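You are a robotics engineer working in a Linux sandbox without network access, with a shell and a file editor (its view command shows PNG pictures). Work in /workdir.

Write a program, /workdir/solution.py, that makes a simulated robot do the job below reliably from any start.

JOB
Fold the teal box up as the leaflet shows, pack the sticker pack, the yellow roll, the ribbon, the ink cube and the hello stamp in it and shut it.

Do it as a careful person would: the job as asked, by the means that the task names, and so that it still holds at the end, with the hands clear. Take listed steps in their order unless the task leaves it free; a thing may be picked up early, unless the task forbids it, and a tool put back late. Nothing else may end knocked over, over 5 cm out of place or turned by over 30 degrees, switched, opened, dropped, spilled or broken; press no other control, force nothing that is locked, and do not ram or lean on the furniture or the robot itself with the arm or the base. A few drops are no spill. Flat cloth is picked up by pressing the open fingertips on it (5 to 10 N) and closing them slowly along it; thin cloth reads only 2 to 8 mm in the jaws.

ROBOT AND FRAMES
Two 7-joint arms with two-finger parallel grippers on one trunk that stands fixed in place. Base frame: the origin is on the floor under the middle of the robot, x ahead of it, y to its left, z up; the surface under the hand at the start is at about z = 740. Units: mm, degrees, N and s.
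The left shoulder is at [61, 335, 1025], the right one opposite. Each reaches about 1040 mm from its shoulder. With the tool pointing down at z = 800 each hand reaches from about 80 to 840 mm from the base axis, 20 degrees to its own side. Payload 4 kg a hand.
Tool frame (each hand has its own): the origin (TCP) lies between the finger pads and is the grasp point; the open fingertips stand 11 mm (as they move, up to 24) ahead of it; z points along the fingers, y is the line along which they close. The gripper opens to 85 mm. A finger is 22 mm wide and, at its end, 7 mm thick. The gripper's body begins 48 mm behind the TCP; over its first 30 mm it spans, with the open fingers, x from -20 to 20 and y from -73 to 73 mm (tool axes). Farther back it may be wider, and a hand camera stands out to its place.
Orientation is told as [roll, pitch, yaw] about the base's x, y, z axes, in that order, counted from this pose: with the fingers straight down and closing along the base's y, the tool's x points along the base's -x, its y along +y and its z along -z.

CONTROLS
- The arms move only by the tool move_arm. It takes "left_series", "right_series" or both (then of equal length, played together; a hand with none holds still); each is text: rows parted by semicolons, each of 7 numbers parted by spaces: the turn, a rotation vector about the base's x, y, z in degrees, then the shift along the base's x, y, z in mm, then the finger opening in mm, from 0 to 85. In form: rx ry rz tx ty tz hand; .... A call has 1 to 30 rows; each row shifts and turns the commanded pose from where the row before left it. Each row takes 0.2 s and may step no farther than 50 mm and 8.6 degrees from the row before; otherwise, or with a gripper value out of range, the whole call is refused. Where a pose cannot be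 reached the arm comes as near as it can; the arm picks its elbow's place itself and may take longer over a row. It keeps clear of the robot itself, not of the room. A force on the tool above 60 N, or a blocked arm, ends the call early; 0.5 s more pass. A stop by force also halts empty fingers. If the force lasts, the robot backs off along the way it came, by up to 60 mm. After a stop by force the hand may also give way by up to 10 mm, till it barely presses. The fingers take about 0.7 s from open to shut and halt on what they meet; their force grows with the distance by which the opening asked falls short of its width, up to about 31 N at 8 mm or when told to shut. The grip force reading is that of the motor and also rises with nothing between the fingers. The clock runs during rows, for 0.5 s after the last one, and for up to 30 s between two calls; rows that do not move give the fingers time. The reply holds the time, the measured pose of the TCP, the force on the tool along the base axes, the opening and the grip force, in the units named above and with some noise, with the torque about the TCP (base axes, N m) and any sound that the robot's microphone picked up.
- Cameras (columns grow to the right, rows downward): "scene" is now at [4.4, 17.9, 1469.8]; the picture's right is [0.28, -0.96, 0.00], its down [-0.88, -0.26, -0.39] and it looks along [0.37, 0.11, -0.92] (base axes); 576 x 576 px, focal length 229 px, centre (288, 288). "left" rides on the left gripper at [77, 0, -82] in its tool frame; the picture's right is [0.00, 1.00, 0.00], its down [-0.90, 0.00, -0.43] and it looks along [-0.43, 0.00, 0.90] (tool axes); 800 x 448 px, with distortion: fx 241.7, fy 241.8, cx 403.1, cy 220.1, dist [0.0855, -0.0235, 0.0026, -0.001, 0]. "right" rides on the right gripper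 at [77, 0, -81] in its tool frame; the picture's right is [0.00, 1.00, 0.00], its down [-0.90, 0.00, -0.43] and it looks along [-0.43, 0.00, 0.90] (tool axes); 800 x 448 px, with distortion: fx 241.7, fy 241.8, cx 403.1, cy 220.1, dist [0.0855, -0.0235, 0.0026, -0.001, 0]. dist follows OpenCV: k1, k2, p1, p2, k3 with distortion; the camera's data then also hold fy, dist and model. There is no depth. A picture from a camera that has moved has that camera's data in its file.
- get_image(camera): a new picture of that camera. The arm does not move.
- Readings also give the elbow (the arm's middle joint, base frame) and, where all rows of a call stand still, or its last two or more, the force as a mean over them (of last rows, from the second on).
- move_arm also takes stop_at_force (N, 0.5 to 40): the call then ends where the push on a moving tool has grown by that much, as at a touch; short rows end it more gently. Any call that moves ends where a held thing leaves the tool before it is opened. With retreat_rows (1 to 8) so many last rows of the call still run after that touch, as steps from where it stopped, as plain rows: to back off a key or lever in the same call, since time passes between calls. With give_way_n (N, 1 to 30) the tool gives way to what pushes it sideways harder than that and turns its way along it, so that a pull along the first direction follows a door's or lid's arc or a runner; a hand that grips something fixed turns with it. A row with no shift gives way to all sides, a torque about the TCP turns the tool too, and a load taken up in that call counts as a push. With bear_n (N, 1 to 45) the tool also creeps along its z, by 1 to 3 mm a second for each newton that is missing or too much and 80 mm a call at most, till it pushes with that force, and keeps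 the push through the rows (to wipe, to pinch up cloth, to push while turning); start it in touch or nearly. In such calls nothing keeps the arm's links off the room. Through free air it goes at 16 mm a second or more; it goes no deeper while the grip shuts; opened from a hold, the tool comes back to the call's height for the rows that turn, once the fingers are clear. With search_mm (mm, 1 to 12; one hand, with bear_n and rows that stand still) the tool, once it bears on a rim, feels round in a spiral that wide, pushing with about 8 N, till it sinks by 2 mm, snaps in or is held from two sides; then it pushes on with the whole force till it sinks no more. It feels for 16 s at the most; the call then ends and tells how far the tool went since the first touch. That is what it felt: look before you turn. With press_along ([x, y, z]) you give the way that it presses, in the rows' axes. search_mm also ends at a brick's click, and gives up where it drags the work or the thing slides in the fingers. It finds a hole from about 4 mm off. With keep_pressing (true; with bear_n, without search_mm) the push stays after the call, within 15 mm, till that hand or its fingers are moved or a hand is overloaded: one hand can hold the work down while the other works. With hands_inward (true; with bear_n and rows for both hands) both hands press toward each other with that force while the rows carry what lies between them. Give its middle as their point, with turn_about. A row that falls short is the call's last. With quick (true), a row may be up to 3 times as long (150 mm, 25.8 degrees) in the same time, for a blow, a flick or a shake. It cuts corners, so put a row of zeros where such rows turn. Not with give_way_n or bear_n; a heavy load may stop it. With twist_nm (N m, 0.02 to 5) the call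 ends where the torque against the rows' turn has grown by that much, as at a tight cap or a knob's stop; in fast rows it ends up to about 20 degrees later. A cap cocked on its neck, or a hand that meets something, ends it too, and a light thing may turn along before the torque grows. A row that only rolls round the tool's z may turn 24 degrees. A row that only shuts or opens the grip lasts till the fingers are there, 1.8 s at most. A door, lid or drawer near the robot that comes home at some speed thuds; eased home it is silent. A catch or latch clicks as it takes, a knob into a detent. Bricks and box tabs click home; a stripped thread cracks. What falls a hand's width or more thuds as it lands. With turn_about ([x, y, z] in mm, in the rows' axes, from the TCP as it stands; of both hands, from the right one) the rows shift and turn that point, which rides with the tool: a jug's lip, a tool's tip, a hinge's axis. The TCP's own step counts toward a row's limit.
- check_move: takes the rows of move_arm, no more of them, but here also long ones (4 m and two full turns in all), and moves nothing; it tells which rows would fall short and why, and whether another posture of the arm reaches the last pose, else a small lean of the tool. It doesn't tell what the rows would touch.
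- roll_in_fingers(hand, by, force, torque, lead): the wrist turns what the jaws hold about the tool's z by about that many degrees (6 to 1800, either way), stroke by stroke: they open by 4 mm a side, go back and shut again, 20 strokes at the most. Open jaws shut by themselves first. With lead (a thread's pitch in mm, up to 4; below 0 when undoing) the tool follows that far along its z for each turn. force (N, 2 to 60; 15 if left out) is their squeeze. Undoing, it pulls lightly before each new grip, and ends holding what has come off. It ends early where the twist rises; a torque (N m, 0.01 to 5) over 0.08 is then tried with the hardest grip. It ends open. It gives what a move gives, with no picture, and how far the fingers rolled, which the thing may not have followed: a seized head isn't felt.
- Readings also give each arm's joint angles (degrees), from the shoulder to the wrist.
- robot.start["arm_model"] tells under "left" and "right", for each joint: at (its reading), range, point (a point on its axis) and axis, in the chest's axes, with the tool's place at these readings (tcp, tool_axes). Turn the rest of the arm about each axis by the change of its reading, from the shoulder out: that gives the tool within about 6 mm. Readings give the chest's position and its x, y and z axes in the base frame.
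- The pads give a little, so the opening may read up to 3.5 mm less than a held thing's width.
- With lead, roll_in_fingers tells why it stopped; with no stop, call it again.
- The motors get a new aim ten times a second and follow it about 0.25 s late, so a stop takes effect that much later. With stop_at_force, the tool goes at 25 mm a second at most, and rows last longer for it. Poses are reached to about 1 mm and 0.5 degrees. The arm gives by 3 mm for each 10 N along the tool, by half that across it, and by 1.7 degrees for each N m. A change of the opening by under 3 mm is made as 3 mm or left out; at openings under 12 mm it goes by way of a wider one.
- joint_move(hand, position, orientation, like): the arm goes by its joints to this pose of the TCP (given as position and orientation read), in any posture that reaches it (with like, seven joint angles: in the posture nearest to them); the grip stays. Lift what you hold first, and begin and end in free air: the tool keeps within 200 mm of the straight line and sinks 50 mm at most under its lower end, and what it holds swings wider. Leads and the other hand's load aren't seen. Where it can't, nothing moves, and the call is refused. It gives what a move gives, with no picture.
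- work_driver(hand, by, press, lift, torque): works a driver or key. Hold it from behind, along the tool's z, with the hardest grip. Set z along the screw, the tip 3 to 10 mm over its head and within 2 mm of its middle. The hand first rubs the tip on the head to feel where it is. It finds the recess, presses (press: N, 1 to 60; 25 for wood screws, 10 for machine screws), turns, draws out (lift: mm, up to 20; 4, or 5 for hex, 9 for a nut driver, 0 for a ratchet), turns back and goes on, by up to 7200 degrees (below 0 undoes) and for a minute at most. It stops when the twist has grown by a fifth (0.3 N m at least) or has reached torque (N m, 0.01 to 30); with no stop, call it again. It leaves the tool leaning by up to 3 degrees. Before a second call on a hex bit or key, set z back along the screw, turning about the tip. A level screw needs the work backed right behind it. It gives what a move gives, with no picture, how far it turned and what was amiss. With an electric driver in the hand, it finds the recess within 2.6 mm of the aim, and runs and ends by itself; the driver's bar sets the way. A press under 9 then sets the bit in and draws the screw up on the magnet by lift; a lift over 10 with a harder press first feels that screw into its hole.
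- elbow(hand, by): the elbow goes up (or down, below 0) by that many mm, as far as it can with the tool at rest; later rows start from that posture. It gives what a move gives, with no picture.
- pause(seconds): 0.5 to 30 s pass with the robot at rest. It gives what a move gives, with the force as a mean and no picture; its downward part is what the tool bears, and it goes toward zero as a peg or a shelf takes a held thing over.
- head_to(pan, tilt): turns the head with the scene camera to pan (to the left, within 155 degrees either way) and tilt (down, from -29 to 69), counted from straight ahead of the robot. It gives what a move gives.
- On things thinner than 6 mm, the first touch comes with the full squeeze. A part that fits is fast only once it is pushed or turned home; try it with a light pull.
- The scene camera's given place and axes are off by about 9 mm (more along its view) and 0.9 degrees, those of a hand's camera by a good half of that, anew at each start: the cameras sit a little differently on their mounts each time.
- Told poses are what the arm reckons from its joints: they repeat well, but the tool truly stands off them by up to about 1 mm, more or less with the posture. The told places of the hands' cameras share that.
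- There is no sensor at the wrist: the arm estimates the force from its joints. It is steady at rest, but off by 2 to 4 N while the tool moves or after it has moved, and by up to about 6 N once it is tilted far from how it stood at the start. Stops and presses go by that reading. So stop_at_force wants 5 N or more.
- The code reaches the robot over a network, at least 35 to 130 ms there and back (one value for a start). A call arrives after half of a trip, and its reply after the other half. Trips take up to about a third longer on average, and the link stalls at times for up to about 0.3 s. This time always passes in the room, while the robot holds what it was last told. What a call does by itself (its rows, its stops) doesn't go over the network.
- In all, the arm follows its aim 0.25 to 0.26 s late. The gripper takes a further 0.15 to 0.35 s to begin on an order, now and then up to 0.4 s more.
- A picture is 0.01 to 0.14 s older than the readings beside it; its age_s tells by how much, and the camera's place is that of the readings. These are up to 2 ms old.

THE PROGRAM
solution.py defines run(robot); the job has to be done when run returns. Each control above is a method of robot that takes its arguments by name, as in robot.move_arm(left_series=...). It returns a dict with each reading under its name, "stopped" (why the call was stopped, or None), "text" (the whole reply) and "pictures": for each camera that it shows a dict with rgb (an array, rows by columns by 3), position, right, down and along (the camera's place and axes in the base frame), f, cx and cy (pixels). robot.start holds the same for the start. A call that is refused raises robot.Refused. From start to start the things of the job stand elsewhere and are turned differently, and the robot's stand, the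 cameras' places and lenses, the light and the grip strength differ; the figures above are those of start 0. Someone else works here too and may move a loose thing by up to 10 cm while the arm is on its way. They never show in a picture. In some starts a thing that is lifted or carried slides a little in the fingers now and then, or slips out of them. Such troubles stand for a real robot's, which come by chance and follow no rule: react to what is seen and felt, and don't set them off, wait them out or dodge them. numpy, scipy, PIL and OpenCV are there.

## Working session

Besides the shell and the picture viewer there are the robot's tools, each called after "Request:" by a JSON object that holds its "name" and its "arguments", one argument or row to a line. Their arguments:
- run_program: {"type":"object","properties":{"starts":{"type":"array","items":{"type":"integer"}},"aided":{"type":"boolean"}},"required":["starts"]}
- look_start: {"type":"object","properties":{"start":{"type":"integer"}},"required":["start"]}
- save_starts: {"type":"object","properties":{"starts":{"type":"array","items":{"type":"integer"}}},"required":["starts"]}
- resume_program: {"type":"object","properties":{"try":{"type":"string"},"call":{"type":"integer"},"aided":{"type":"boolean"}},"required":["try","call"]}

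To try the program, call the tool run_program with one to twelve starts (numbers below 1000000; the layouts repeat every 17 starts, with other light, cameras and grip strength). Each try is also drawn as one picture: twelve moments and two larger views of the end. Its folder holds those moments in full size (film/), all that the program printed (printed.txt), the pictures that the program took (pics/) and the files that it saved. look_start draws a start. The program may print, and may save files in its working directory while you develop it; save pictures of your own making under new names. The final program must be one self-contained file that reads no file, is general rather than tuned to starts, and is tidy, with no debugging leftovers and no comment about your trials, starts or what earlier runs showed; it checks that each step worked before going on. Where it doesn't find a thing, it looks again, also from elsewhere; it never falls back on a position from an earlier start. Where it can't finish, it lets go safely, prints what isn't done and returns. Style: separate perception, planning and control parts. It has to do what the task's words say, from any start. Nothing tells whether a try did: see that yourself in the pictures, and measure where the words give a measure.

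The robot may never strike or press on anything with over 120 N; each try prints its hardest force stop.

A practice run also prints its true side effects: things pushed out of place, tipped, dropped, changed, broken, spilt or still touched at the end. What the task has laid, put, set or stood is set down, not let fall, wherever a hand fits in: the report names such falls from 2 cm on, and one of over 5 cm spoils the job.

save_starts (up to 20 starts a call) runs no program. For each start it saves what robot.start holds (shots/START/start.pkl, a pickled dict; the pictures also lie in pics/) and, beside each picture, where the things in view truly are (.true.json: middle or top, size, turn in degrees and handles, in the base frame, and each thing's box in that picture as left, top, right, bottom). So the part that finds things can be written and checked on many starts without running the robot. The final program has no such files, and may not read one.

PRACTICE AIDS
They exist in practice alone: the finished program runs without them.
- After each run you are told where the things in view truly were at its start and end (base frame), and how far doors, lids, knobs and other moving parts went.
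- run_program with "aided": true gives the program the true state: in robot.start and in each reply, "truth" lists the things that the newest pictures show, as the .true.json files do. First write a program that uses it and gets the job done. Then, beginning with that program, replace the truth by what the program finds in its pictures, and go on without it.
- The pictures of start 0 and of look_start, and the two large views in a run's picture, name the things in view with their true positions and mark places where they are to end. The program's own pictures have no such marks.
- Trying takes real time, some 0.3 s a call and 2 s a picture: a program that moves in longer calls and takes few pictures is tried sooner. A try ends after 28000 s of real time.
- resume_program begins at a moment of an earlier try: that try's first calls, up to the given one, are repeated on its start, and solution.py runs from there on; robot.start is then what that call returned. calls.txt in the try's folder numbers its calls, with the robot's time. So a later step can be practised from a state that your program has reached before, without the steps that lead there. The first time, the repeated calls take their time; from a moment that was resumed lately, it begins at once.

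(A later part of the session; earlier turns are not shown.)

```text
truly, at the end (base frame, mm): teal box middle [378.0, -246.0, 741.0], turned -178.0 degrees; teal box inside top [378.0, -248.0, 743.0], turned -178.0 degrees; teal box wall top middle [376.0, -167.0, 787.0], turned to 80.0 degrees (shut 90.0, open 0.0); teal box front wall middle [376.0, -164.0, 764.0], turned to 89.4 degrees (shut 90.0, open 0.0); teal box lid flap middle [376.0, -175.0, 769.0], turned to 87.6 degrees (shut 90.0, open 0.0); teal box inner wall middle [376.0, -171.0, 766.0], turned to 99.0 degrees (shut 90.0, open 0.0); teal box left front ear middle [434.0, -166.0, 764.0], turned to 89.6 degrees (shut 90.0, open 0.0); teal box lid middle [378.0, -253.0, 787.0], turned to 92.0 degrees (shut 90.0, open 0.0); teal box left lid wing middle [457.0, -247.0, 770.0], turned to 98.3 degrees (shut 90.0, open 0.0); teal box right lid wing middle [296.0, -252.0, 770.0], turned to 91.0 degrees (shut 90.0, open 0.0); teal box right side middle [291.0, -248.0, 764.0], turned to 89.0 degrees (shut 90.0, open 0.0); teal box left side middle [465.0, -244.0, 764.0], turned to 89.0 degrees (shut 90.0, open 0.0); teal box back wall middle [380.0, -328.0, 764.0], turned to 87.7 degrees (shut 90.0, open 0.0); teal box leaflet middle [659.0, -166.0, 873.0], turned -84.0 degrees; new roller middle [400.0, 280.0, 754.0], turned -90.0 degrees
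truly, parts that move: teal box left front ear turns from 90 (shut) to 0 (open) degrees: -0 at the start, -66.2 to 153.1 on the way, 89.6 at the end; teal box left side turns from 90 (shut) to 0 (open) degrees: 0 at the start, 0 to 157.3 on the way, 89 at the end; teal box inner wall turns from 90 (shut) to 0 (open) degrees: 0 at the start, 0 to 122.5 on the way, 99 at the end; teal box lid turns from 90 (shut) to 0 (open) degrees: 0 at the start, -0.3 to 92 on the way, 92 at the end; teal box back wall turns from 90 (shut) to 0 (open) degrees: -0 at the start, -0.3 to 91.4 on the way, 87.7 at the end; teal box left lid wing turns from 90 (shut) to 0 (open) degrees: 0 at the start, 0 to 169.8 on the way, 98.3 at the end; teal box wall top turns from 90 (shut) to 0 (open) degrees: -0 at the start, -0 to 81.4 on the way, 80 at the end; teal box left back ear turns from 90 (shut) to 0 (open) degrees: 0 at the start, -66.2 to 159.8 on the way, 89.6 at the end
locking the front wall: the inner wall is caught on its way down
The box is folded, packed and shut.

start 311: the program ran to its end; ended at 976 s after 405 calls; force stops 0; side effects: none; picture: runs/092_start311/film.png
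truly, at the start (base frame, mm): teal box middle [388.0, -228.0, 741.0], turned 172.0 degrees; sticker pack middle [369.0, 82.0, 748.0], turned -104.0 degrees; teal box inside top [388.0, -230.0, 743.0], turned 172.0 degrees; yellow roll middle [358.0, 177.0, 751.0], turned 91.0 degrees; ribbon middle [476.0, 43.0, 749.0], turned 8.0 degrees; ink cube middle [284.0, 67.0, 749.0], turned -111.0 degrees; hello stamp middle [494.0, 217.0, 750.0], turned 79.0 degrees; black thumb nut middle [450.0, 400.0, 867.0], turned -90.0 degrees; white drive gear middle [450.0, 400.0, 853.0], turned -90.0 degrees; teal box leaflet middle [681.0, -164.0, 873.0], turned -91.0 degrees; ball bearing middle [450.0, 400.0, 829.0], turned -90.0 degrees; teal box left side middle [496.0, -244.0, 741.0], turned to 0.0 degrees (shut 90.0, open 0.0); brass sleeve middle [450.0, 400.0, 815.0], turned -90.0 degrees; teal box left front ear middle [512.0, -139.0, 741.0], turned to -0.0 degrees (shut 90.0, open 0.0); green guide wheel middle [450.0, 400.0, 801.0], turned -90.0 degrees; teal box left back ear middle [481.0, -347.0, 741.0], turned to 0.0 degrees (shut 90.0, open 0.0)
truly, at the end (base frame, mm): teal box middle [402.0, -234.0, 741.0], turned -177.0 degrees; teal box inside top [403.0, -236.0, 743.0], turned -177.0 degrees; teal box wall top middle [398.0, -156.0, 787.0], turned to 79.1 degrees (shut 90.0, open 0.0); teal box front wall middle [398.0, -152.0, 764.0], turned to 89.5 degrees (shut 90.0, open 0.0); teal box inner wall middle [398.0, -160.0, 766.0], turned to 99.8 degrees (shut 90.0, open 0.0); teal box lid flap middle [398.0, -164.0, 769.0], turned to 87.1 degrees (shut 90.0, open 0.0); teal box left front ear middle [456.0, -152.0, 764.0], turned to 89.6 degrees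 (shut 90.0, open 0.0); teal box lid middle [403.0, -241.0, 787.0], turned to 92.4 degrees (shut 90.0, open 0.0); teal box right lid wing middle [322.0, -243.0, 770.0], turned to 93.1 degrees (shut 90.0, open 0.0); teal box right side middle [316.0, -239.0, 764.0], turned to 89.1 degrees (shut 90.0, open 0.0); teal box left lid wing middle [485.0, -233.0, 770.0], turned to 90.1 degrees (shut 90.0, open 0.0); teal box left side middle [489.0, -229.0, 764.0], turned to 89.1 degrees (shut 90.0, open 0.0); teal box back wall middle [407.0, -317.0, 764.0], turned to 87.3 degrees (shut 90.0, open 0.0); teal box leaflet middle [681.0, -164.0, 873.0], turned -91.0 degrees; new roller middle [400.0, 280.0, 754.0], turned -90.0 degrees
truly, parts that move: teal box left side turns from 90 (shut) to 0 (open) degrees: 0 at the start, 0 to 148.1 on the way, 89.1 at the end; teal box left front ear turns from 90 (shut) to 0 (open) degrees: -0 at the start, -33 to 151.9 on the way, 89.6 at the end; teal box left back ear turns from 90 (shut) to 0 (open) degrees: 0 at the start, -32.9 to 153.2 on the way, 89.6 at the end; teal box lid turns from 90 (shut) to 0 (open) degrees: 0 at the start, -0.4 to 92.4 on the way, 92.4 at the end; teal box back wall turns from 90 (shut) to 0 (open) degrees: -0 at the start, -0.5 to 90.7 on the way, 87.3 at the end; teal box inner wall turns from 90 (shut) to 0 (open) degrees: 0 at the start, 0 to 122.6 on the way, 99.8 at the end; teal box wall top turns from 90 (shut) to 0 (open) degrees: -0 at the start, -0 to 80.5 on the way, 79.1 at the end; teal box left lid wing turns from 90 (shut) to 0 (open) degrees: 0 at the start, 0 to 161.6 on the way, 90.1 at the end
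locking the front wall: the doubled wall is not between the fingers
locking the front wall: the inner wall is caught on its way down
packing the ink cube: it is not between the fingers
The box is folded, packed and shut.

start 312: the program ran to its end; ended at 798 s after 354 calls; force stops 0; side effects: none; picture: runs/092_start312/film.png
truly, at the start (base frame, mm): teal box middle [420.0, -298.0, 741.0], turned 169.0 degrees; sticker pack middle [594.0, -22.0, 748.0], turned -63.0 degrees; teal box inside top [420.0, -300.0, 743.0], turned 169.0 degrees; yellow roll middle [438.0, 22.0, 751.0], turned -90.0 degrees; ribbon middle [494.0, -77.0, 749.0], turned -168.0 degrees; ink cube middle [692.0, 47.0, 749.0], turned 15.0 degrees; hello stamp middle [509.0, 117.0, 750.0], turned 163.0 degrees; black thumb nut middle [550.0, 300.0, 867.0], turned -90.0 degrees; white drive gear middle [550.0, 300.0, 853.0], turned -90.0 degrees; orange collar middle [550.0, 300.0, 841.0], turned -90.0 degrees; ball bearing middle [550.0, 300.0, 829.0], turned -90.0 degrees; brass sleeve middle [550.0, 300.0, 815.0], turned -90.0 degrees; new roller middle [500.0, 180.0, 754.0], turned -90.0 degrees; green guide wheel middle [550.0, 300.0, 801.0], turned -90.0 degrees; teal box left side middle [528.0, -319.0, 741.0], turned to 0.0 degrees (shut 90.0, open 0.0); worn roller middle [550.0, 300.0, 782.0], turned -90.0 degrees
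truly, at the end (base frame, mm): teal box middle [447.0, -227.0, 741.0], turned -176.0 degrees; teal box inside top [447.0, -229.0, 743.0], turned -176.0 degrees; teal box wall top middle [441.0, -149.0, 787.0], turned to 79.6 degrees (shut 90.0, open 0.0); teal box front wall middle [441.0, -146.0, 764.0], turned to 89.5 degrees (shut 90.0, open 0.0); teal box inner wall middle [442.0, -153.0, 766.0], turned to 99.4 degrees (shut 90.0, open 0.0); teal box lid flap middle [442.0, -157.0, 768.0], turned to 87.3 degrees (shut 90.0, open 0.0); teal box left front ear middle [500.0, -145.0, 764.0], turned to 89.6 degrees (shut 90.0, open 0.0); teal box lid middle [447.0, -234.0, 787.0], turned to 92.3 degrees (shut 90.0, open 0.0); teal box right lid wing middle [365.0, -237.0, 769.0], turned to 91.4 degrees (shut 90.0, open 0.0); teal box right side middle [360.0, -233.0, 764.0], turned to 89.1 degrees (shut 90.0, open 0.0); teal box left lid wing middle [528.0, -226.0, 769.0], turned to 92.2 degrees (shut 90.0, open 0.0); teal box left side middle [533.0, -222.0, 764.0], turned to 89.1 degrees (shut 90.0, open 0.0); teal box back wall middle [452.0, -310.0, 764.0], turned to 87.6 degrees (shut 90.0, open 0.0); new roller middle [500.0, 180.0, 754.0], turned -90.0 degrees; teal box leaflet middle [777.0, -305.0, 873.0], turned -90.0 degrees; black thumb nut middle [550.0, 300.0, 867.0], turned -90.0 degrees
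truly, parts that move: teal box left side turns from 90 (shut) to 0 (open) degrees: 0 at the start, 0 to 149.5 on the way, 89.1 at the end; teal box lid turns from 90 (shut) to 0 (open) degrees: 0 at the start, -0.2 to 92.3 on the way, 92.3 at the end; teal box back wall turns from 90 (shut) to 0 (open) degrees: -0 at the start, -0.1 to 91.4 on the way, 87.6 at the end; teal box inner wall turns from 90 (shut) to 0 (open) degrees: 0 at the start, 0 to 110.1 on the way, 99.4 at the end; teal box wall top turns from 90 (shut) to 0 (open) degrees: -0 at the start, -0 to 98.5 on the way, 79.6 at the end; teal box right lid wing turns from 90 (shut) to 0 (open) degrees: 0 at the start, 0 to 163.7 on the way, 91.4 at the end; teal box left lid wing turns from 90 (shut) to 0 (open) degrees: 0 at the start, 0 to 165.2 on the way, 92.2 at the end; teal box front wall turns from 90 (shut) to 0 (open) degrees: -0 at the start, -0.1 to 90.7 on the way, 89.5 at the end
The box is folded, packed and shut.
```

```bash
cd /workdir; ls runs/092_start301/pics | tail -22; ls runs/092_start301/film | head -20; tail -25 runs/092_start301/calls.txt | cut -c1-110
```

```text
362_left.json
362_left.png
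364_left.json
364_left.png
371_left.json
371_left.png
377_left.json
377_left.png
380_left.json
380_left.png
387_left.json
387_left.png
393_left.json
393_left.png
395_left.json
395_left.png
396_right.json
396_right.png
414_left.json
414_left.png
415_right.json
415_right.png
00_0s.png
01_27s.png
02_77s.png
03_103s.png
04_136s.png
05_173s.png
06_246s.png
07_332s.png
08_425s.png
09_530s.png
10_735s.png
11_849s.png
344 796.5 s move_arm
345 797.7 s move_arm
346 801.4 s move_arm
347 801.5 s get_image
348 806.4 s move_arm
349 806.5 s get_image
350 806.6 s get_image
351 809.4 s move_arm
352 811.2 s move_arm
353 813.4 s move_arm
354 820.0 s move_arm
355 821.6 s move_arm
356 823.5 s move_arm
357 825.3 s move_arm
358 826.3 s move_arm
359 830.9 s move_arm
360 833.3 s move_arm
361 834.8 s move_arm
362 836.1 s move_arm
363 839.8 s move_arm
364 841.0 s move_arm
365 845.0 s move_arm
366 848.4 s move_arm
367 848.5 s get_image
368 848.6 s get_image
```

```bash
cd /workdir; cat > dev/trays.py <<'E'
import sys, glob, json, cv2, numpy as np
tiles = []
for d in sorted(glob.glob('/workdir/runs/%s*/' % sys.argv[1])):
    pics = sorted(glob.glob(d + 'pics/*_left.png')); rights = {int(p.split('/')[-1].split('_')[0]) for p in glob.glob(d + 'pics/*_right.png')}
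    solo = [p for p in pics if int(p.split('/')[-1].split('_')[0]) + 1 not in rights]
    a = cv2.imread(solo[-1])[20:300, 250:550]; b = cv2.resize(cv2.imread(sorted(glob.glob(d + 'pics/*_right.png'))[-1])[0:400, 200:600], (280, 280))
    t = np.hstack([a, b]); cv2.putText(t, d.split('_')[-1][:-1], (4, 18), 0, 0.6, (0, 0, 255), 2); tiles.append(t)
while len(tiles) % 3: tiles.append(tiles[0] * 0)
cv2.imwrite('/workdir/pics/m.png', np.vstack([np.hstack(tiles[i:i + 3]) for i in range(0, len(tiles), 3)]))
E
python3 dev/trays.py 092
```

```text
(no output)
```

View /workdir/pics/m.png

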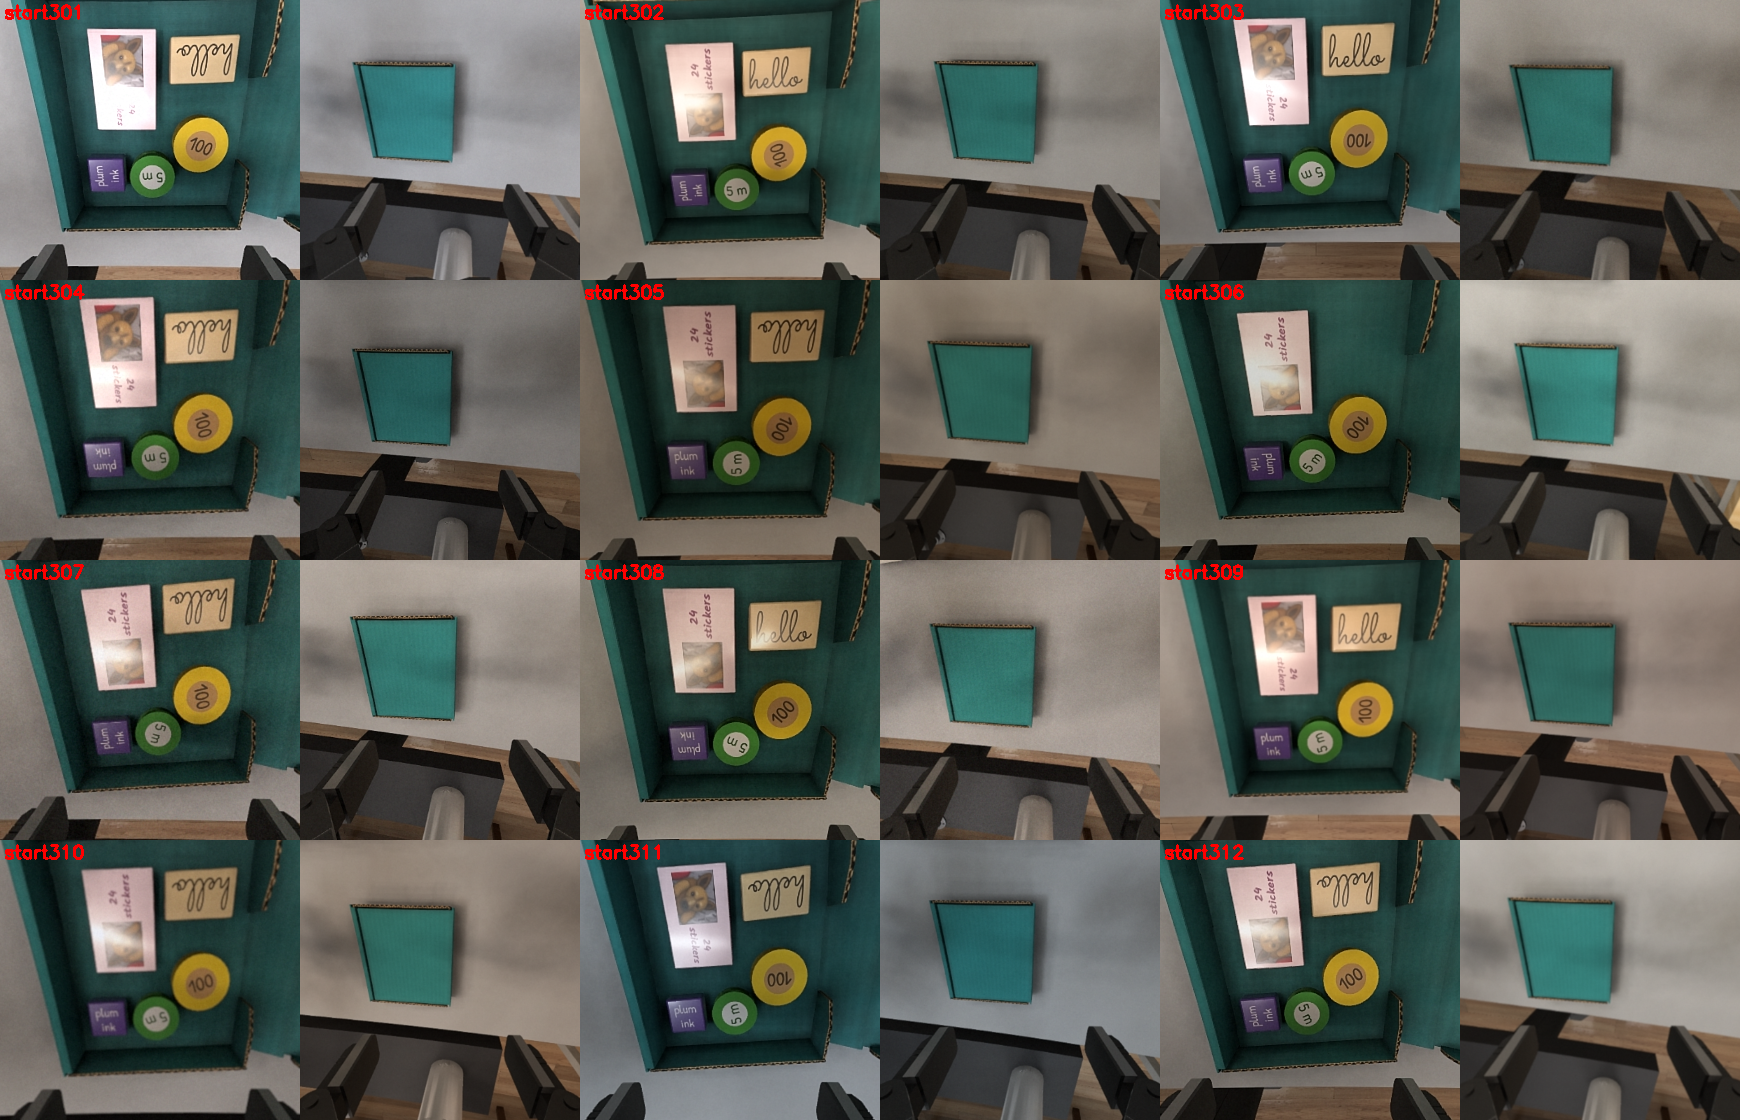

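```bash
cd /workdir; ls runs/092_start306/pics/*.png | tail -12; python3 - <<'E'
import glob,cv2,numpy as np
p=sorted(glob.glob('/workdir/runs/092_start306/pics/*.png'))[-9:]
t=[]
for f in p:
    a=cv2.resize(cv2.imread(f),(560,314)); cv2.putText(a,f.split('/')[-1],(4,18),0,0.6,(0,0,255),2); t.append(a)
cv2.imwrite('/workdir/pics/m.png',np.vstack([np.hstack(t[i:i+3]) for i in (0,3,6)]))
E
```

```text
runs/092_start306/pics/356_left.png
runs/092_start306/pics/362_left.png
runs/092_start306/pics/364_left.png
runs/092_start306/pics/371_left.png
runs/092_start306/pics/378_left.png
runs/092_start306/pics/381_right.png
runs/092_start306/pics/388_right.png
runs/092_start306/pics/395_right.png
runs/092_start306/pics/397_left.png
runs/092_start306/pics/398_right.png
runs/092_start306/pics/416_left.png
runs/092_start306/pics/417_right.png
```

View /workdir/pics/m.png

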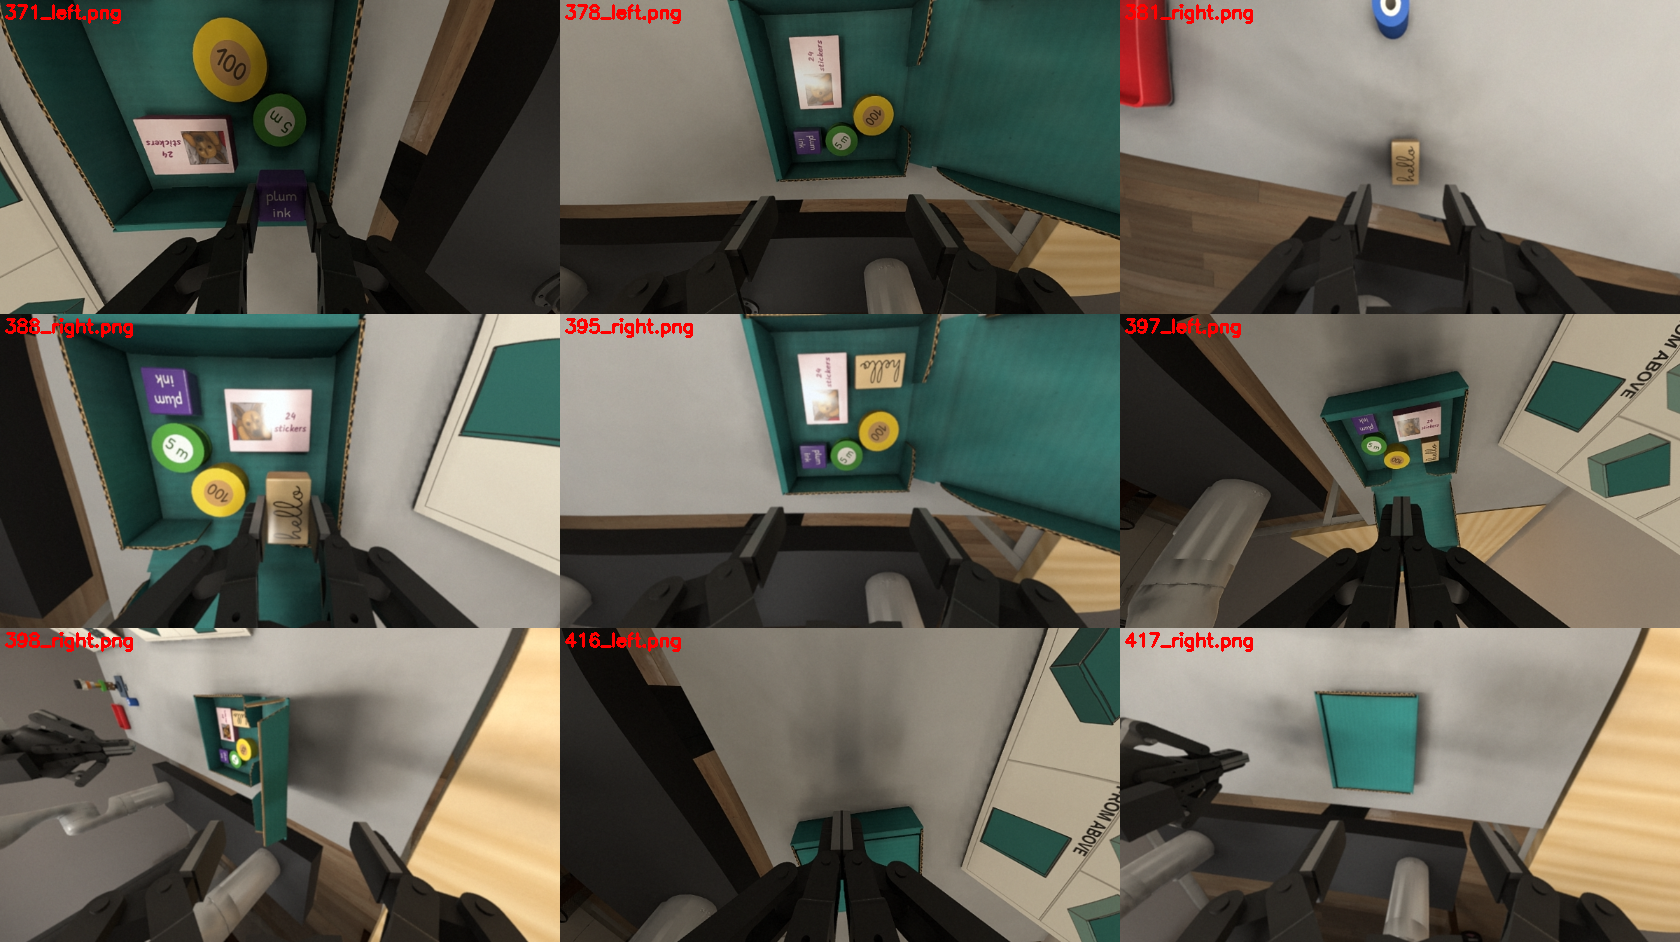

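Request:
{"name": "run_program", "arguments": {
  "starts": [313,314,315,316,317,4021,5532,6647,7758,8869,9970,11083]
}}

```text
start 313: the program ran to its end; ended at 733 s after 327 calls; force stops 0; side effects: none; picture: runs/093_start313/film.png
truly, at the start (base frame, mm): teal box middle [487.0, -228.0, 741.0], turned -170.0 degrees; sticker pack middle [530.0, 92.0, 748.0], turned 71.0 degrees; teal box inside top [487.0, -230.0, 743.0], turned -170.0 degrees; yellow roll middle [452.0, 56.0, 751.0], turned -86.0 degrees; ribbon middle [379.0, 234.0, 749.0], turned -18.0 degrees; ink cube middle [567.0, -10.0, 749.0], turned -45.0 degrees; hello stamp middle [606.0, 186.0, 750.0], turned -82.0 degrees; teal box front wall middle [469.0, -125.0, 741.0], turned to -0.0 degrees (shut 90.0, open 0.0); teal box left side middle [594.0, -210.0, 741.0], turned to 0.0 degrees (shut 90.0, open 0.0); teal box wall top middle [465.0, -100.0, 741.0], turned to -0.0 degrees (shut 90.0, open 0.0); teal box left front ear middle [576.0, -105.0, 741.0], turned to -0.0 degrees (shut 90.0, open 0.0); black thumb nut middle [550.0, 400.0, 867.0], turned -90.0 degrees; teal box inner wall middle [461.0, -75.0, 741.0], turned to 0.0 degrees (shut 90.0, open 0.0); white drive gear middle [550.0, 400.0, 853.0], turned -90.0 degrees; teal box back wall middle [504.0, -331.0, 741.0], turned to -0.0 degrees (shut 90.0, open 0.0); teal box right side middle [379.0, -247.0, 741.0], turned to 0.0 degrees (shut 90.0, open 0.0)
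truly, at the end (base frame, mm): teal box middle [442.0, -224.0, 741.0], turned -179.0 degrees; teal box inside top [442.0, -226.0, 743.0], turned -179.0 degrees; teal box wall top middle [441.0, -145.0, 787.0], turned to 81.4 degrees (shut 90.0, open 0.0); teal box front wall middle [441.0, -142.0, 764.0], turned to 89.4 degrees (shut 90.0, open 0.0); teal box inner wall middle [441.0, -149.0, 765.0], turned to 97.6 degrees (shut 90.0, open 0.0); teal box lid flap middle [441.0, -154.0, 769.0], turned to 87.2 degrees (shut 90.0, open 0.0); teal box left front ear middle [499.0, -145.0, 764.0], turned to 89.6 degrees (shut 90.0, open 0.0); teal box lid middle [442.0, -231.0, 787.0], turned to 92.4 degrees (shut 90.0, open 0.0); teal box right lid wing middle [360.0, -229.0, 770.0], turned to 90.2 degrees (shut 90.0, open 0.0); teal box right side middle [355.0, -225.0, 764.0], turned to 89.1 degrees (shut 90.0, open 0.0); teal box left lid wing middle [524.0, -227.0, 770.0], turned to 90.5 degrees (shut 90.0, open 0.0); teal box left side middle [529.0, -223.0, 764.0], turned to 89.1 degrees (shut 90.0, open 0.0); teal box back wall middle [444.0, -307.0, 764.0], turned to 87.4 degrees (shut 90.0, open 0.0); teal box left back ear middle [505.0, -302.0, 764.0], turned to 89.3 degrees (shut 90.0, open 0.0); teal box leaflet middle [755.0, -190.0, 873.0], turned -88.0 degrees; new roller middle [500.0, 280.0, 754.0], turned -90.0 degrees
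truly, parts that move: teal box front wall turns from 90 (shut) to 0 (open) degrees: -0 at the start, -0.2 to 90.7 on the way, 89.4 at the end; teal box left side turns from 90 (shut) to 0 (open) degrees: 0 at the start, 0 to 149.1 on the way, 89.1 at the end; teal box wall top turns from 90 (shut) to 0 (open) degrees: -0 at the start, -0 to 98.4 on the way, 81.4 at the end; teal box left front ear turns from 90 (shut) to 0 (open) degrees: -0 at the start, -37.1 to 150.5 on the way, 89.6 at the end; teal box inner wall turns from 90 (shut) to 0 (open) degrees: 0 at the start, 0 to 103.7 on the way, 97.6 at the end; teal box back wall turns from 90 (shut) to 0 (open) degrees: -0 at the start, -0.2 to 91.1 on the way, 87.4 at the end; teal box right side turns from 90 (shut) to 0 (open) degrees: 0 at the start, 0 to 148.5 on the way, 89.1 at the end; teal box lid turns from 90 (shut) to 0 (open) degrees: 0 at the start, -0.3 to 92.4 on the way, 92.4 at the end
packing the hello stamp: it is not between the fingers
The box is folded, packed and shut.

start 314: the program ran to its end; ended at 1042 s after 440 calls; force stops 0; side effects: none; picture: runs/093_start314/film.png
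truly, at the start (base frame, mm): teal box middle [396.0, -181.0, 741.0], turned 154.0 degrees; sticker pack middle [339.0, 145.0, 748.0], turned 164.0 degrees; teal box inside top [395.0, -183.0, 743.0], turned 154.0 degrees; yellow roll middle [640.0, 68.0, 751.0], turned -149.0 degrees; ribbon middle [535.0, 94.0, 749.0], turned -159.0 degrees; ink cube middle [298.0, 14.0, 749.0], turned -171.0 degrees; hello stamp middle [398.0, 58.0, 750.0], turned -44.0 degrees; black thumb nut middle [500.0, 400.0, 867.0], turned -90.0 degrees; teal box left side middle [493.0, -230.0, 741.0], turned to 0.0 degrees (shut 90.0, open 0.0); white drive gear middle [500.0, 400.0, 853.0], turned -90.0 degrees; teal box left back ear middle [447.0, -322.0, 741.0], turned to 0.0 degrees (shut 90.0, open 0.0); orange collar middle [500.0, 400.0, 841.0], turned -90.0 degrees; ball bearing middle [500.0, 400.0, 829.0], turned -90.0 degrees; teal box back wall middle [349.0, -274.0, 741.0], turned to -0.0 degrees (shut 90.0, open 0.0); teal box left front ear middle [541.0, -134.0, 741.0], turned to -0.0 degrees (shut 90.0, open 0.0); brass sleeve middle [500.0, 400.0, 815.0], turned -90.0 degrees
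truly, at the end (base frame, mm): teal box middle [430.0, -228.0, 741.0], turned -179.0 degrees; teal box inside top [430.0, -229.0, 743.0], turned -179.0 degrees; teal box wall top middle [428.0, -149.0, 787.0], turned to 80.2 degrees (shut 90.0, open 0.0); teal box front wall middle [428.0, -146.0, 764.0], turned to 89.4 degrees (shut 90.0, open 0.0); teal box inner wall middle [428.0, -153.0, 766.0], turned to 98.8 degrees (shut 90.0, open 0.0); teal box lid flap middle [428.0, -157.0, 769.0], turned to 87.4 degrees (shut 90.0, open 0.0); teal box left front ear middle [487.0, -148.0, 764.0], turned to 89.6 degrees (shut 90.0, open 0.0); teal box lid middle [430.0, -234.0, 787.0], turned to 92.2 degrees (shut 90.0, open 0.0); teal box left lid wing middle [512.0, -230.0, 769.0], turned to 91.4 degrees (shut 90.0, open 0.0); teal box right side middle [343.0, -230.0, 764.0], turned to 89.1 degrees (shut 90.0, open 0.0); teal box left side middle [517.0, -226.0, 764.0], turned to 89.1 degrees (shut 90.0, open 0.0); teal box back wall middle [432.0, -310.0, 764.0], turned to 87.7 degrees (shut 90.0, open 0.0); teal box leaflet middle [726.0, -207.0, 873.0], turned -92.0 degrees; new roller middle [450.0, 280.0, 754.0], turned -90.0 degrees
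truly, parts that move: teal box left side turns from 90 (shut) to 0 (open) degrees: 0 at the start, 0 to 157.3 on the way, 89.1 at the end; teal box left back ear turns from 90 (shut) to 0 (open) degrees: 0 at the start, -66 to 159.8 on the way, 89.8 at the end; teal box back wall turns from 90 (shut) to 0 (open) degrees: -0 at the start, -0.9 to 91.5 on the way, 87.7 at the end; teal box left front ear turns from 90 (shut) to 0 (open) degrees: -0 at the start, -66 to 152.9 on the way, 89.6 at the end; teal box lid turns from 90 (shut) to 0 (open) degrees: -0 at the start, -0.4 to 92.2 on the way, 92.2 at the end; teal box inner wall turns from 90 (shut) to 0 (open) degrees: 0 at the start, 0 to 122.8 on the way, 98.8 at the end; teal box wall top turns from 90 (shut) to 0 (open) degrees: -0 at the start, -0 to 81.6 on the way, 80.2 at the end; teal box left lid wing turns from 90 (shut) to 0 (open) degrees: 0 at the start, 0 to 163.5 on the way, 91.4 at the end
locking the front wall: the doubled wall is not between the fingers
packing the ribbon: it slipped out of the fingers
The box is folded, packed and shut.

start 315: the program ran to its end; ended at 742 s after 327 calls; force stops 0; side effects: none; picture: runs/093_start315/film.png
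truly, at the start (base frame, mm): teal box middle [376.0, -192.0, 741.0], turned -176.0 degrees; sticker pack middle [473.0, 83.0, 748.0], turned -174.0 degrees; teal box inside top [376.0, -194.0, 743.0], turned -176.0 degrees; yellow roll middle [307.0, 186.0, 751.0], turned -172.0 degrees; ribbon middle [432.0, 206.0, 749.0], turned -9.0 degrees; ink cube middle [358.0, 81.0, 749.0], turned -38.0 degrees; hello stamp middle [298.0, 79.0, 750.0], turned 76.0 degrees; teal box leaflet middle [664.0, -269.0, 873.0], turned -87.0 degrees; black thumb nut middle [450.0, 400.0, 867.0], turned -90.0 degrees; teal box left back ear middle [492.0, -288.0, 741.0], turned to 0.0 degrees (shut 90.0, open 0.0); teal box left side middle [485.0, -184.0, 741.0], turned to 0.0 degrees (shut 90.0, open 0.0); white drive gear middle [450.0, 400.0, 853.0], turned -90.0 degrees; orange collar middle [450.0, 400.0, 841.0], turned -90.0 degrees; ball bearing middle [450.0, 400.0, 829.0], turned -90.0 degrees; teal box back wall middle [384.0, -296.0, 741.0], turned to -0.0 degrees (shut 90.0, open 0.0); brass sleeve middle [450.0, 400.0, 815.0], turned -90.0 degrees
truly, at the end (base frame, mm): teal box middle [377.0, -243.0, 741.0], turned -179.0 degrees; teal box inside top [377.0, -245.0, 743.0], turned -179.0 degrees; teal box wall top middle [376.0, -165.0, 787.0], turned to 80.6 degrees (shut 90.0, open 0.0); teal box front wall middle [376.0, -162.0, 764.0], turned to 89.4 degrees (shut 90.0, open 0.0); teal box inner wall middle [376.0, -169.0, 765.0], turned to 98.4 degrees (shut 90.0, open 0.0); teal box lid flap middle [376.0, -173.0, 769.0], turned to 87.3 degrees (shut 90.0, open 0.0); teal box left front ear middle [435.0, -164.0, 764.0], turned to 89.6 degrees (shut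 90.0, open 0.0); teal box lid middle [377.0, -250.0, 787.0], turned to 92.3 degrees (shut 90.0, open 0.0); teal box right lid wing middle [296.0, -248.0, 769.0], turned to 91.5 degrees (shut 90.0, open 0.0); teal box right side middle [290.0, -244.0, 764.0], turned to 89.1 degrees (shut 90.0, open 0.0); teal box left lid wing middle [459.0, -246.0, 769.0], turned to 92.4 degrees (shut 90.0, open 0.0); teal box left side middle [464.0, -242.0, 764.0], turned to 89.1 degrees (shut 90.0, open 0.0); teal box back wall middle [378.0, -326.0, 764.0], turned to 87.6 degrees (shut 90.0, open 0.0); teal box leaflet middle [664.0, -269.0, 873.0], turned -87.0 degrees; new roller middle [400.0, 280.0, 754.0], turned -90.0 degrees
truly, parts that move: teal box left back ear turns from 90 (shut) to 0 (open) degrees: 0 at the start, -51.7 to 158.6 on the way, 90.1 at the end; teal box left side turns from 90 (shut) to 0 (open) degrees: 0 at the start, 0 to 153.1 on the way, 89.1 at the end; teal box back wall turns from 90 (shut) to 0 (open) degrees: -0 at the start, -0.1 to 91.4 on the way, 87.6 at the end; teal box lid turns from 90 (shut) to 0 (open) degrees: 0 at the start, -0.4 to 92.3 on the way, 92.3 at the end; teal box inner wall turns from 90 (shut) to 0 (open) degrees: 0 at the start, 0 to 109.9 on the way, 98.4 at the end; teal box wall top turns from 90 (shut) to 0 (open) degrees: -0 at the start, -0 to 98.3 on the way, 80.6 at the end; teal box left lid wing turns from 90 (shut) to 0 (open) degrees: 0 at the start, 0 to 165.4 on the way, 92.4 at the end; teal box front wall turns from 90 (shut) to 0 (open) degrees: -0 at the start, -0.2 to 90.7 on the way, 89.4 at the end
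packing the ribbon: it is not between the fingers
The box is folded, packed and shut.

start 316: the program ran to its end; ended at 775 s after 343 calls; force stops 0; side effects: none; picture: runs/093_start316/film.png
truly, at the start (base frame, mm): teal box middle [504.0, -100.0, 741.0], turned 147.0 degrees; sticker pack middle [373.0, 98.0, 748.0], turned -100.0 degrees; teal box inside top [503.0, -101.0, 743.0], turned 147.0 degrees; yellow roll middle [621.0, 199.0, 751.0], turned 56.0 degrees; ribbon middle [515.0, 188.0, 749.0], turned -36.0 degrees; ink cube middle [587.0, 317.0, 749.0], turned -132.0 degrees; hello stamp middle [439.0, 266.0, 750.0], turned 104.0 degrees; black thumb nut middle [550.0, 450.0, 867.0], turned -90.0 degrees; white drive gear middle [550.0, 450.0, 853.0], turned -90.0 degrees; orange collar middle [550.0, 450.0, 841.0], turned -90.0 degrees; ball bearing middle [550.0, 450.0, 829.0], turned -90.0 degrees; brass sleeve middle [550.0, 450.0, 815.0], turned -90.0 degrees; green guide wheel middle [550.0, 450.0, 801.0], turned -90.0 degrees; teal box right side middle [412.0, -40.0, 741.0], turned to 0.0 degrees (shut 90.0, open 0.0); worn roller middle [550.0, 450.0, 782.0], turned -90.0 degrees; new roller middle [500.0, 330.0, 754.0], turned -90.0 degrees
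truly, at the end (base frame, mm): teal box middle [448.0, -225.0, 741.0], turned -178.0 degrees; teal box inside top [448.0, -226.0, 743.0], turned -178.0 degrees; teal box wall top middle [444.0, -146.0, 787.0], turned to 81.6 degrees (shut 90.0, open 0.0); teal box front wall middle [444.0, -143.0, 764.0], turned to 89.4 degrees (shut 90.0, open 0.0); teal box inner wall middle [445.0, -150.0, 765.0], turned to 97.4 degrees (shut 90.0, open 0.0); teal box lid flap middle [445.0, -154.0, 768.0], turned to 87.4 degrees (shut 90.0, open 0.0); teal box left front ear middle [503.0, -144.0, 764.0], turned to 89.6 degrees (shut 90.0, open 0.0); teal box lid middle [448.0, -231.0, 786.0], turned to 92.3 degrees (shut 90.0, open 0.0); teal box right lid wing middle [366.0, -232.0, 769.0], turned to 92.5 degrees (shut 90.0, open 0.0); teal box left lid wing middle [527.0, -225.0, 769.0], turned to 98.6 degrees (shut 90.0, open 0.0); teal box right side middle [361.0, -228.0, 764.0], turned to 89.1 degrees (shut 90.0, open 0.0); teal box left side middle [534.0, -221.0, 764.0], turned to 89.1 degrees (shut 90.0, open 0.0); teal box back wall middle [451.0, -307.0, 764.0], turned to 87.8 degrees (shut 90.0, open 0.0); teal box leaflet middle [774.0, -138.0, 873.0], turned -90.0 degrees; new roller middle [500.0, 330.0, 754.0], turned -90.0 degrees
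truly, parts that move: teal box right side turns from 90 (shut) to 0 (open) degrees: 0 at the start, 0 to 157.5 on the way, 89.1 at the end; teal box wall top turns from 90 (shut) to 0 (open) degrees: -0 at the start, -0 to 82.9 on the way, 81.6 at the end; teal box lid turns from 90 (shut) to 0 (open) degrees: 0 at the start, -0.3 to 92.3 on the way, 92.3 at the end; teal box inner wall turns from 90 (shut) to 0 (open) degrees: 0 at the start, 0 to 125.3 on the way, 97.4 at the end; teal box front wall turns from 90 (shut) to 0 (open) degrees: -0 at the start, -0.2 to 90.6 on the way, 89.4 at the end; teal box back wall turns from 90 (shut) to 0 (open) degrees: -0 at the start, -0.4 to 91.3 on the way, 87.8 at the end; teal box right front ear turns from 90 (shut) to 0 (open) degrees: -0 at the start, -67.2 to 150.2 on the way, 89.6 at the end; teal box right lid wing turns from 90 (shut) to 0 (open) degrees: 0 at the start, 0 to 165.3 on the way, 92.5 at the end
The box is folded, packed and shut.

start 317: the program ran to its end; ended at 896 s after 385 calls; force stops 0; side effects: none; picture: runs/093_start317/film.png
truly, at the start (base frame, mm): teal box middle [414.0, -60.0, 741.0], turned -179.0 degrees; sticker pack middle [435.0, 315.0, 748.0], turned 164.0 degrees; teal box inside top [414.0, -61.0, 743.0], turned -179.0 degrees; yellow roll middle [379.0, 222.0, 751.0], turned 50.0 degrees; ribbon middle [534.0, 252.0, 749.0], turned -29.0 degrees; ink cube middle [320.0, 315.0, 749.0], turned 119.0 degrees; hello stamp middle [255.0, 129.0, 750.0], turned 14.0 degrees; black thumb nut middle [450.0, 500.0, 867.0], turned -90.0 degrees; white drive gear middle [450.0, 500.0, 853.0], turned -90.0 degrees; brass sleeve middle [450.0,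 500.0, 815.0], turned -90.0 degrees; green guide wheel middle [450.0, 500.0, 801.0], turned -90.0 degrees; teal box front wall middle [411.0, 45.0, 741.0], turned to -0.0 degrees (shut 90.0, open 0.0); teal box wall top middle [411.0, 70.0, 741.0], turned to -0.0 degrees (shut 90.0, open 0.0); teal box right front ear middle [302.0, 44.0, 741.0], turned to -0.0 degrees (shut 90.0, open 0.0); teal box right side middle [305.0, -62.0, 741.0], turned to 0.0 degrees (shut 90.0, open 0.0); worn roller middle [450.0, 500.0, 782.0], turned -90.0 degrees
truly, at the end (base frame, mm): teal box middle [394.0, -233.0, 741.0], turned -178.0 degrees; teal box inside top [394.0, -235.0, 743.0], turned -178.0 degrees; teal box wall top middle [392.0, -155.0, 787.0], turned to 85.0 degrees (shut 90.0, open 0.0); teal box front wall middle [391.0, -151.0, 764.0], turned to 89.4 degrees (shut 90.0, open 0.0); teal box lid flap middle [392.0, -163.0, 769.0], turned to 87.4 degrees (shut 90.0, open 0.0); teal box inner wall middle [392.0, -158.0, 765.0], turned to 94.0 degrees (shut 90.0, open 0.0); teal box left front ear middle [450.0, -153.0, 764.0], turned to 89.6 degrees (shut 90.0, open 0.0); teal box lid middle [394.0, -240.0, 787.0], turned to 92.1 degrees (shut 90.0, open 0.0); teal box right lid wing middle [313.0, -239.0, 770.0], turned to 92.9 degrees (shut 90.0, open 0.0); teal box left lid wing middle [474.0, -234.0, 770.0], turned to 98.0 degrees (shut 90.0, open 0.0); teal box right side middle [307.0, -236.0, 764.0], turned to 89.1 degrees (shut 90.0, open 0.0); teal box left side middle [481.0, -230.0, 764.0], turned to 89.1 degrees (shut 90.0, open 0.0); teal box back wall middle [396.0, -316.0, 764.0], turned to 87.6 degrees (shut 90.0, open 0.0); teal box leaflet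 middle [680.0, -11.0, 873.0], turned -91.0 degrees
truly, parts that move: teal box front wall turns from 90 (shut) to 0 (open) degrees: -0 at the start, -0.2 to 90.7 on the way, 89.4 at the end; teal box wall top turns from 90 (shut) to 0 (open) degrees: -0 at the start, -0 to 98.4 on the way, 85 at the end; teal box right front ear turns from 90 (shut) to 0 (open) degrees: -0 at the start, -68.9 to 151.8 on the way, 89.6 at the end; teal box right side turns from 90 (shut) to 0 (open) degrees: 0 at the start, 0 to 157.9 on the way, 89.1 at the end; teal box inner wall turns from 90 (shut) to 0 (open) degrees: 0 at the start, 0 to 108.4 on the way, 94 at the end; teal box back wall turns from 90 (shut) to 0 (open) degrees: -0 at the start, -0.1 to 91.4 on the way, 87.6 at the end; teal box lid turns from 90 (shut) to 0 (open) degrees: 0 at the start, -0.3 to 92.1 on the way, 92.1 at the end; teal box right lid wing turns from 90 (shut) to 0 (open) degrees: 0 at the start, 0 to 166.3 on the way, 92.9 at the end
packing the yellow roll: it is not between the fingers
The box is folded, packed and shut.

start 4021: the program ran to its end; ended at 817 s after 352 calls; force stops 0; side effects: none; picture: runs/093_start4021/film.png
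truly, at the start (base frame, mm): teal box middle [376.0, -192.0, 741.0], turned -176.0 degrees; sticker pack middle [473.0, 83.0, 748.0], turned -174.0 degrees; teal box inside top [376.0, -194.0, 743.0], turned -176.0 degrees; yellow roll middle [307.0, 186.0, 751.0], turned -172.0 degrees; ribbon middle [432.0, 206.0, 749.0], turned -9.0 degrees; ink cube middle [358.0, 81.0, 749.0], turned -38.0 degrees; hello stamp middle [298.0, 79.0, 750.0], turned 76.0 degrees; black thumb nut middle [450.0, 400.0, 867.0], turned -90.0 degrees; teal box leaflet middle [664.0, -269.0, 873.0], turned -87.0 degrees; white drive gear middle [450.0, 400.0, 853.0], turned -90.0 degrees; orange collar middle [450.0, 400.0, 841.0], turned -90.0 degrees; ball bearing middle [450.0, 400.0, 829.0], turned -90.0 degrees; new roller middle [400.0, 280.0, 754.0], turned -90.0 degrees; teal box left side middle [485.0, -184.0, 741.0], turned to 0.0 degrees (shut 90.0, open 0.0); brass sleeve middle [450.0, 400.0, 815.0], turned -90.0 degrees; green guide wheel middle [450.0, 400.0, 801.0], turned -90.0 degrees
truly, at the end (base frame, mm): teal box middle [376.0, -244.0, 741.0], turned -180.0 degrees; teal box inside top [376.0, -245.0, 743.0], turned -180.0 degrees; teal box wall top middle [376.0, -165.0, 787.0], turned to 80.4 degrees (shut 90.0, open 0.0); teal box front wall middle [376.0, -162.0, 764.0], turned to 89.4 degrees (shut 90.0, open 0.0); teal box lid flap middle [376.0, -173.0, 769.0], turned to 87.5 degrees (shut 90.0, open 0.0); teal box inner wall middle [376.0, -169.0, 765.0], turned to 98.6 degrees (shut 90.0, open 0.0); teal box left front ear middle [434.0, -165.0, 764.0], turned to 89.6 degrees (shut 90.0, open 0.0); teal box lid middle [376.0, -251.0, 787.0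], turned to 92.1 degrees (shut 90.0, open 0.0); teal box left lid wing middle [455.0, -248.0, 770.0], turned to 98.6 degrees (shut 90.0, open 0.0); teal box right lid wing middle [296.0, -248.0, 770.0], turned to 99.3 degrees (shut 90.0, open 0.0); teal box left side middle [462.0, -244.0, 764.0], turned to 89.0 degrees (shut 90.0, open 0.0); teal box right side middle [289.0, -244.0, 764.0], turned to 89.0 degrees (shut 90.0, open 0.0); teal box back wall middle [376.0, -326.0, 764.0], turned to 87.5 degrees (shut 90.0, open 0.0); teal box leaflet middle [664.0, -269.0, 873.0], turned -87.0 degrees; new roller middle [400.0, 280.0, 754.0], turned -90.0 degrees
truly, parts that move: teal box left side turns from 90 (shut) to 0 (open) degrees: 0 at the start, 0 to 148.1 on the way, 89 at the end; teal box lid turns from 90 (shut) to 0 (open) degrees: 0 at the start, -0.3 to 92.1 on the way, 92.1 at the end; teal box inner wall turns from 90 (shut) to 0 (open) degrees: 0 at the start, 0 to 123.8 on the way, 98.6 at the end; teal box back wall turns from 90 (shut) to 0 (open) degrees: -0 at the start, -0.5 to 90.6 on the way, 87.5 at the end; teal box left lid wing turns from 90 (shut) to 0 (open) degrees: 0 at the start, 0 to 169.6 on the way, 98.6 at the end; teal box wall top turns from 90 (shut) to 0 (open) degrees: -0 at the start, -0 to 81.6 on the way, 80.4 at the end; teal box front wall turns from 90 (shut) to 0 (open) degrees: -0 at the start, -0.2 to 90.8 on the way, 89.4 at the end; teal box left front ear turns from 90 (shut) to 0 (open) degrees: -0 at the start, -33 to 150.4 on the way, 89.6 at the end
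packing the sticker pack: it slipped out of the fingers
The box is folded, packed and shut.

start 5532: the program ran to its end; ended at 1038 s after 328 calls; force stops 0; side effects: none; picture: runs/093_start5532/film.png
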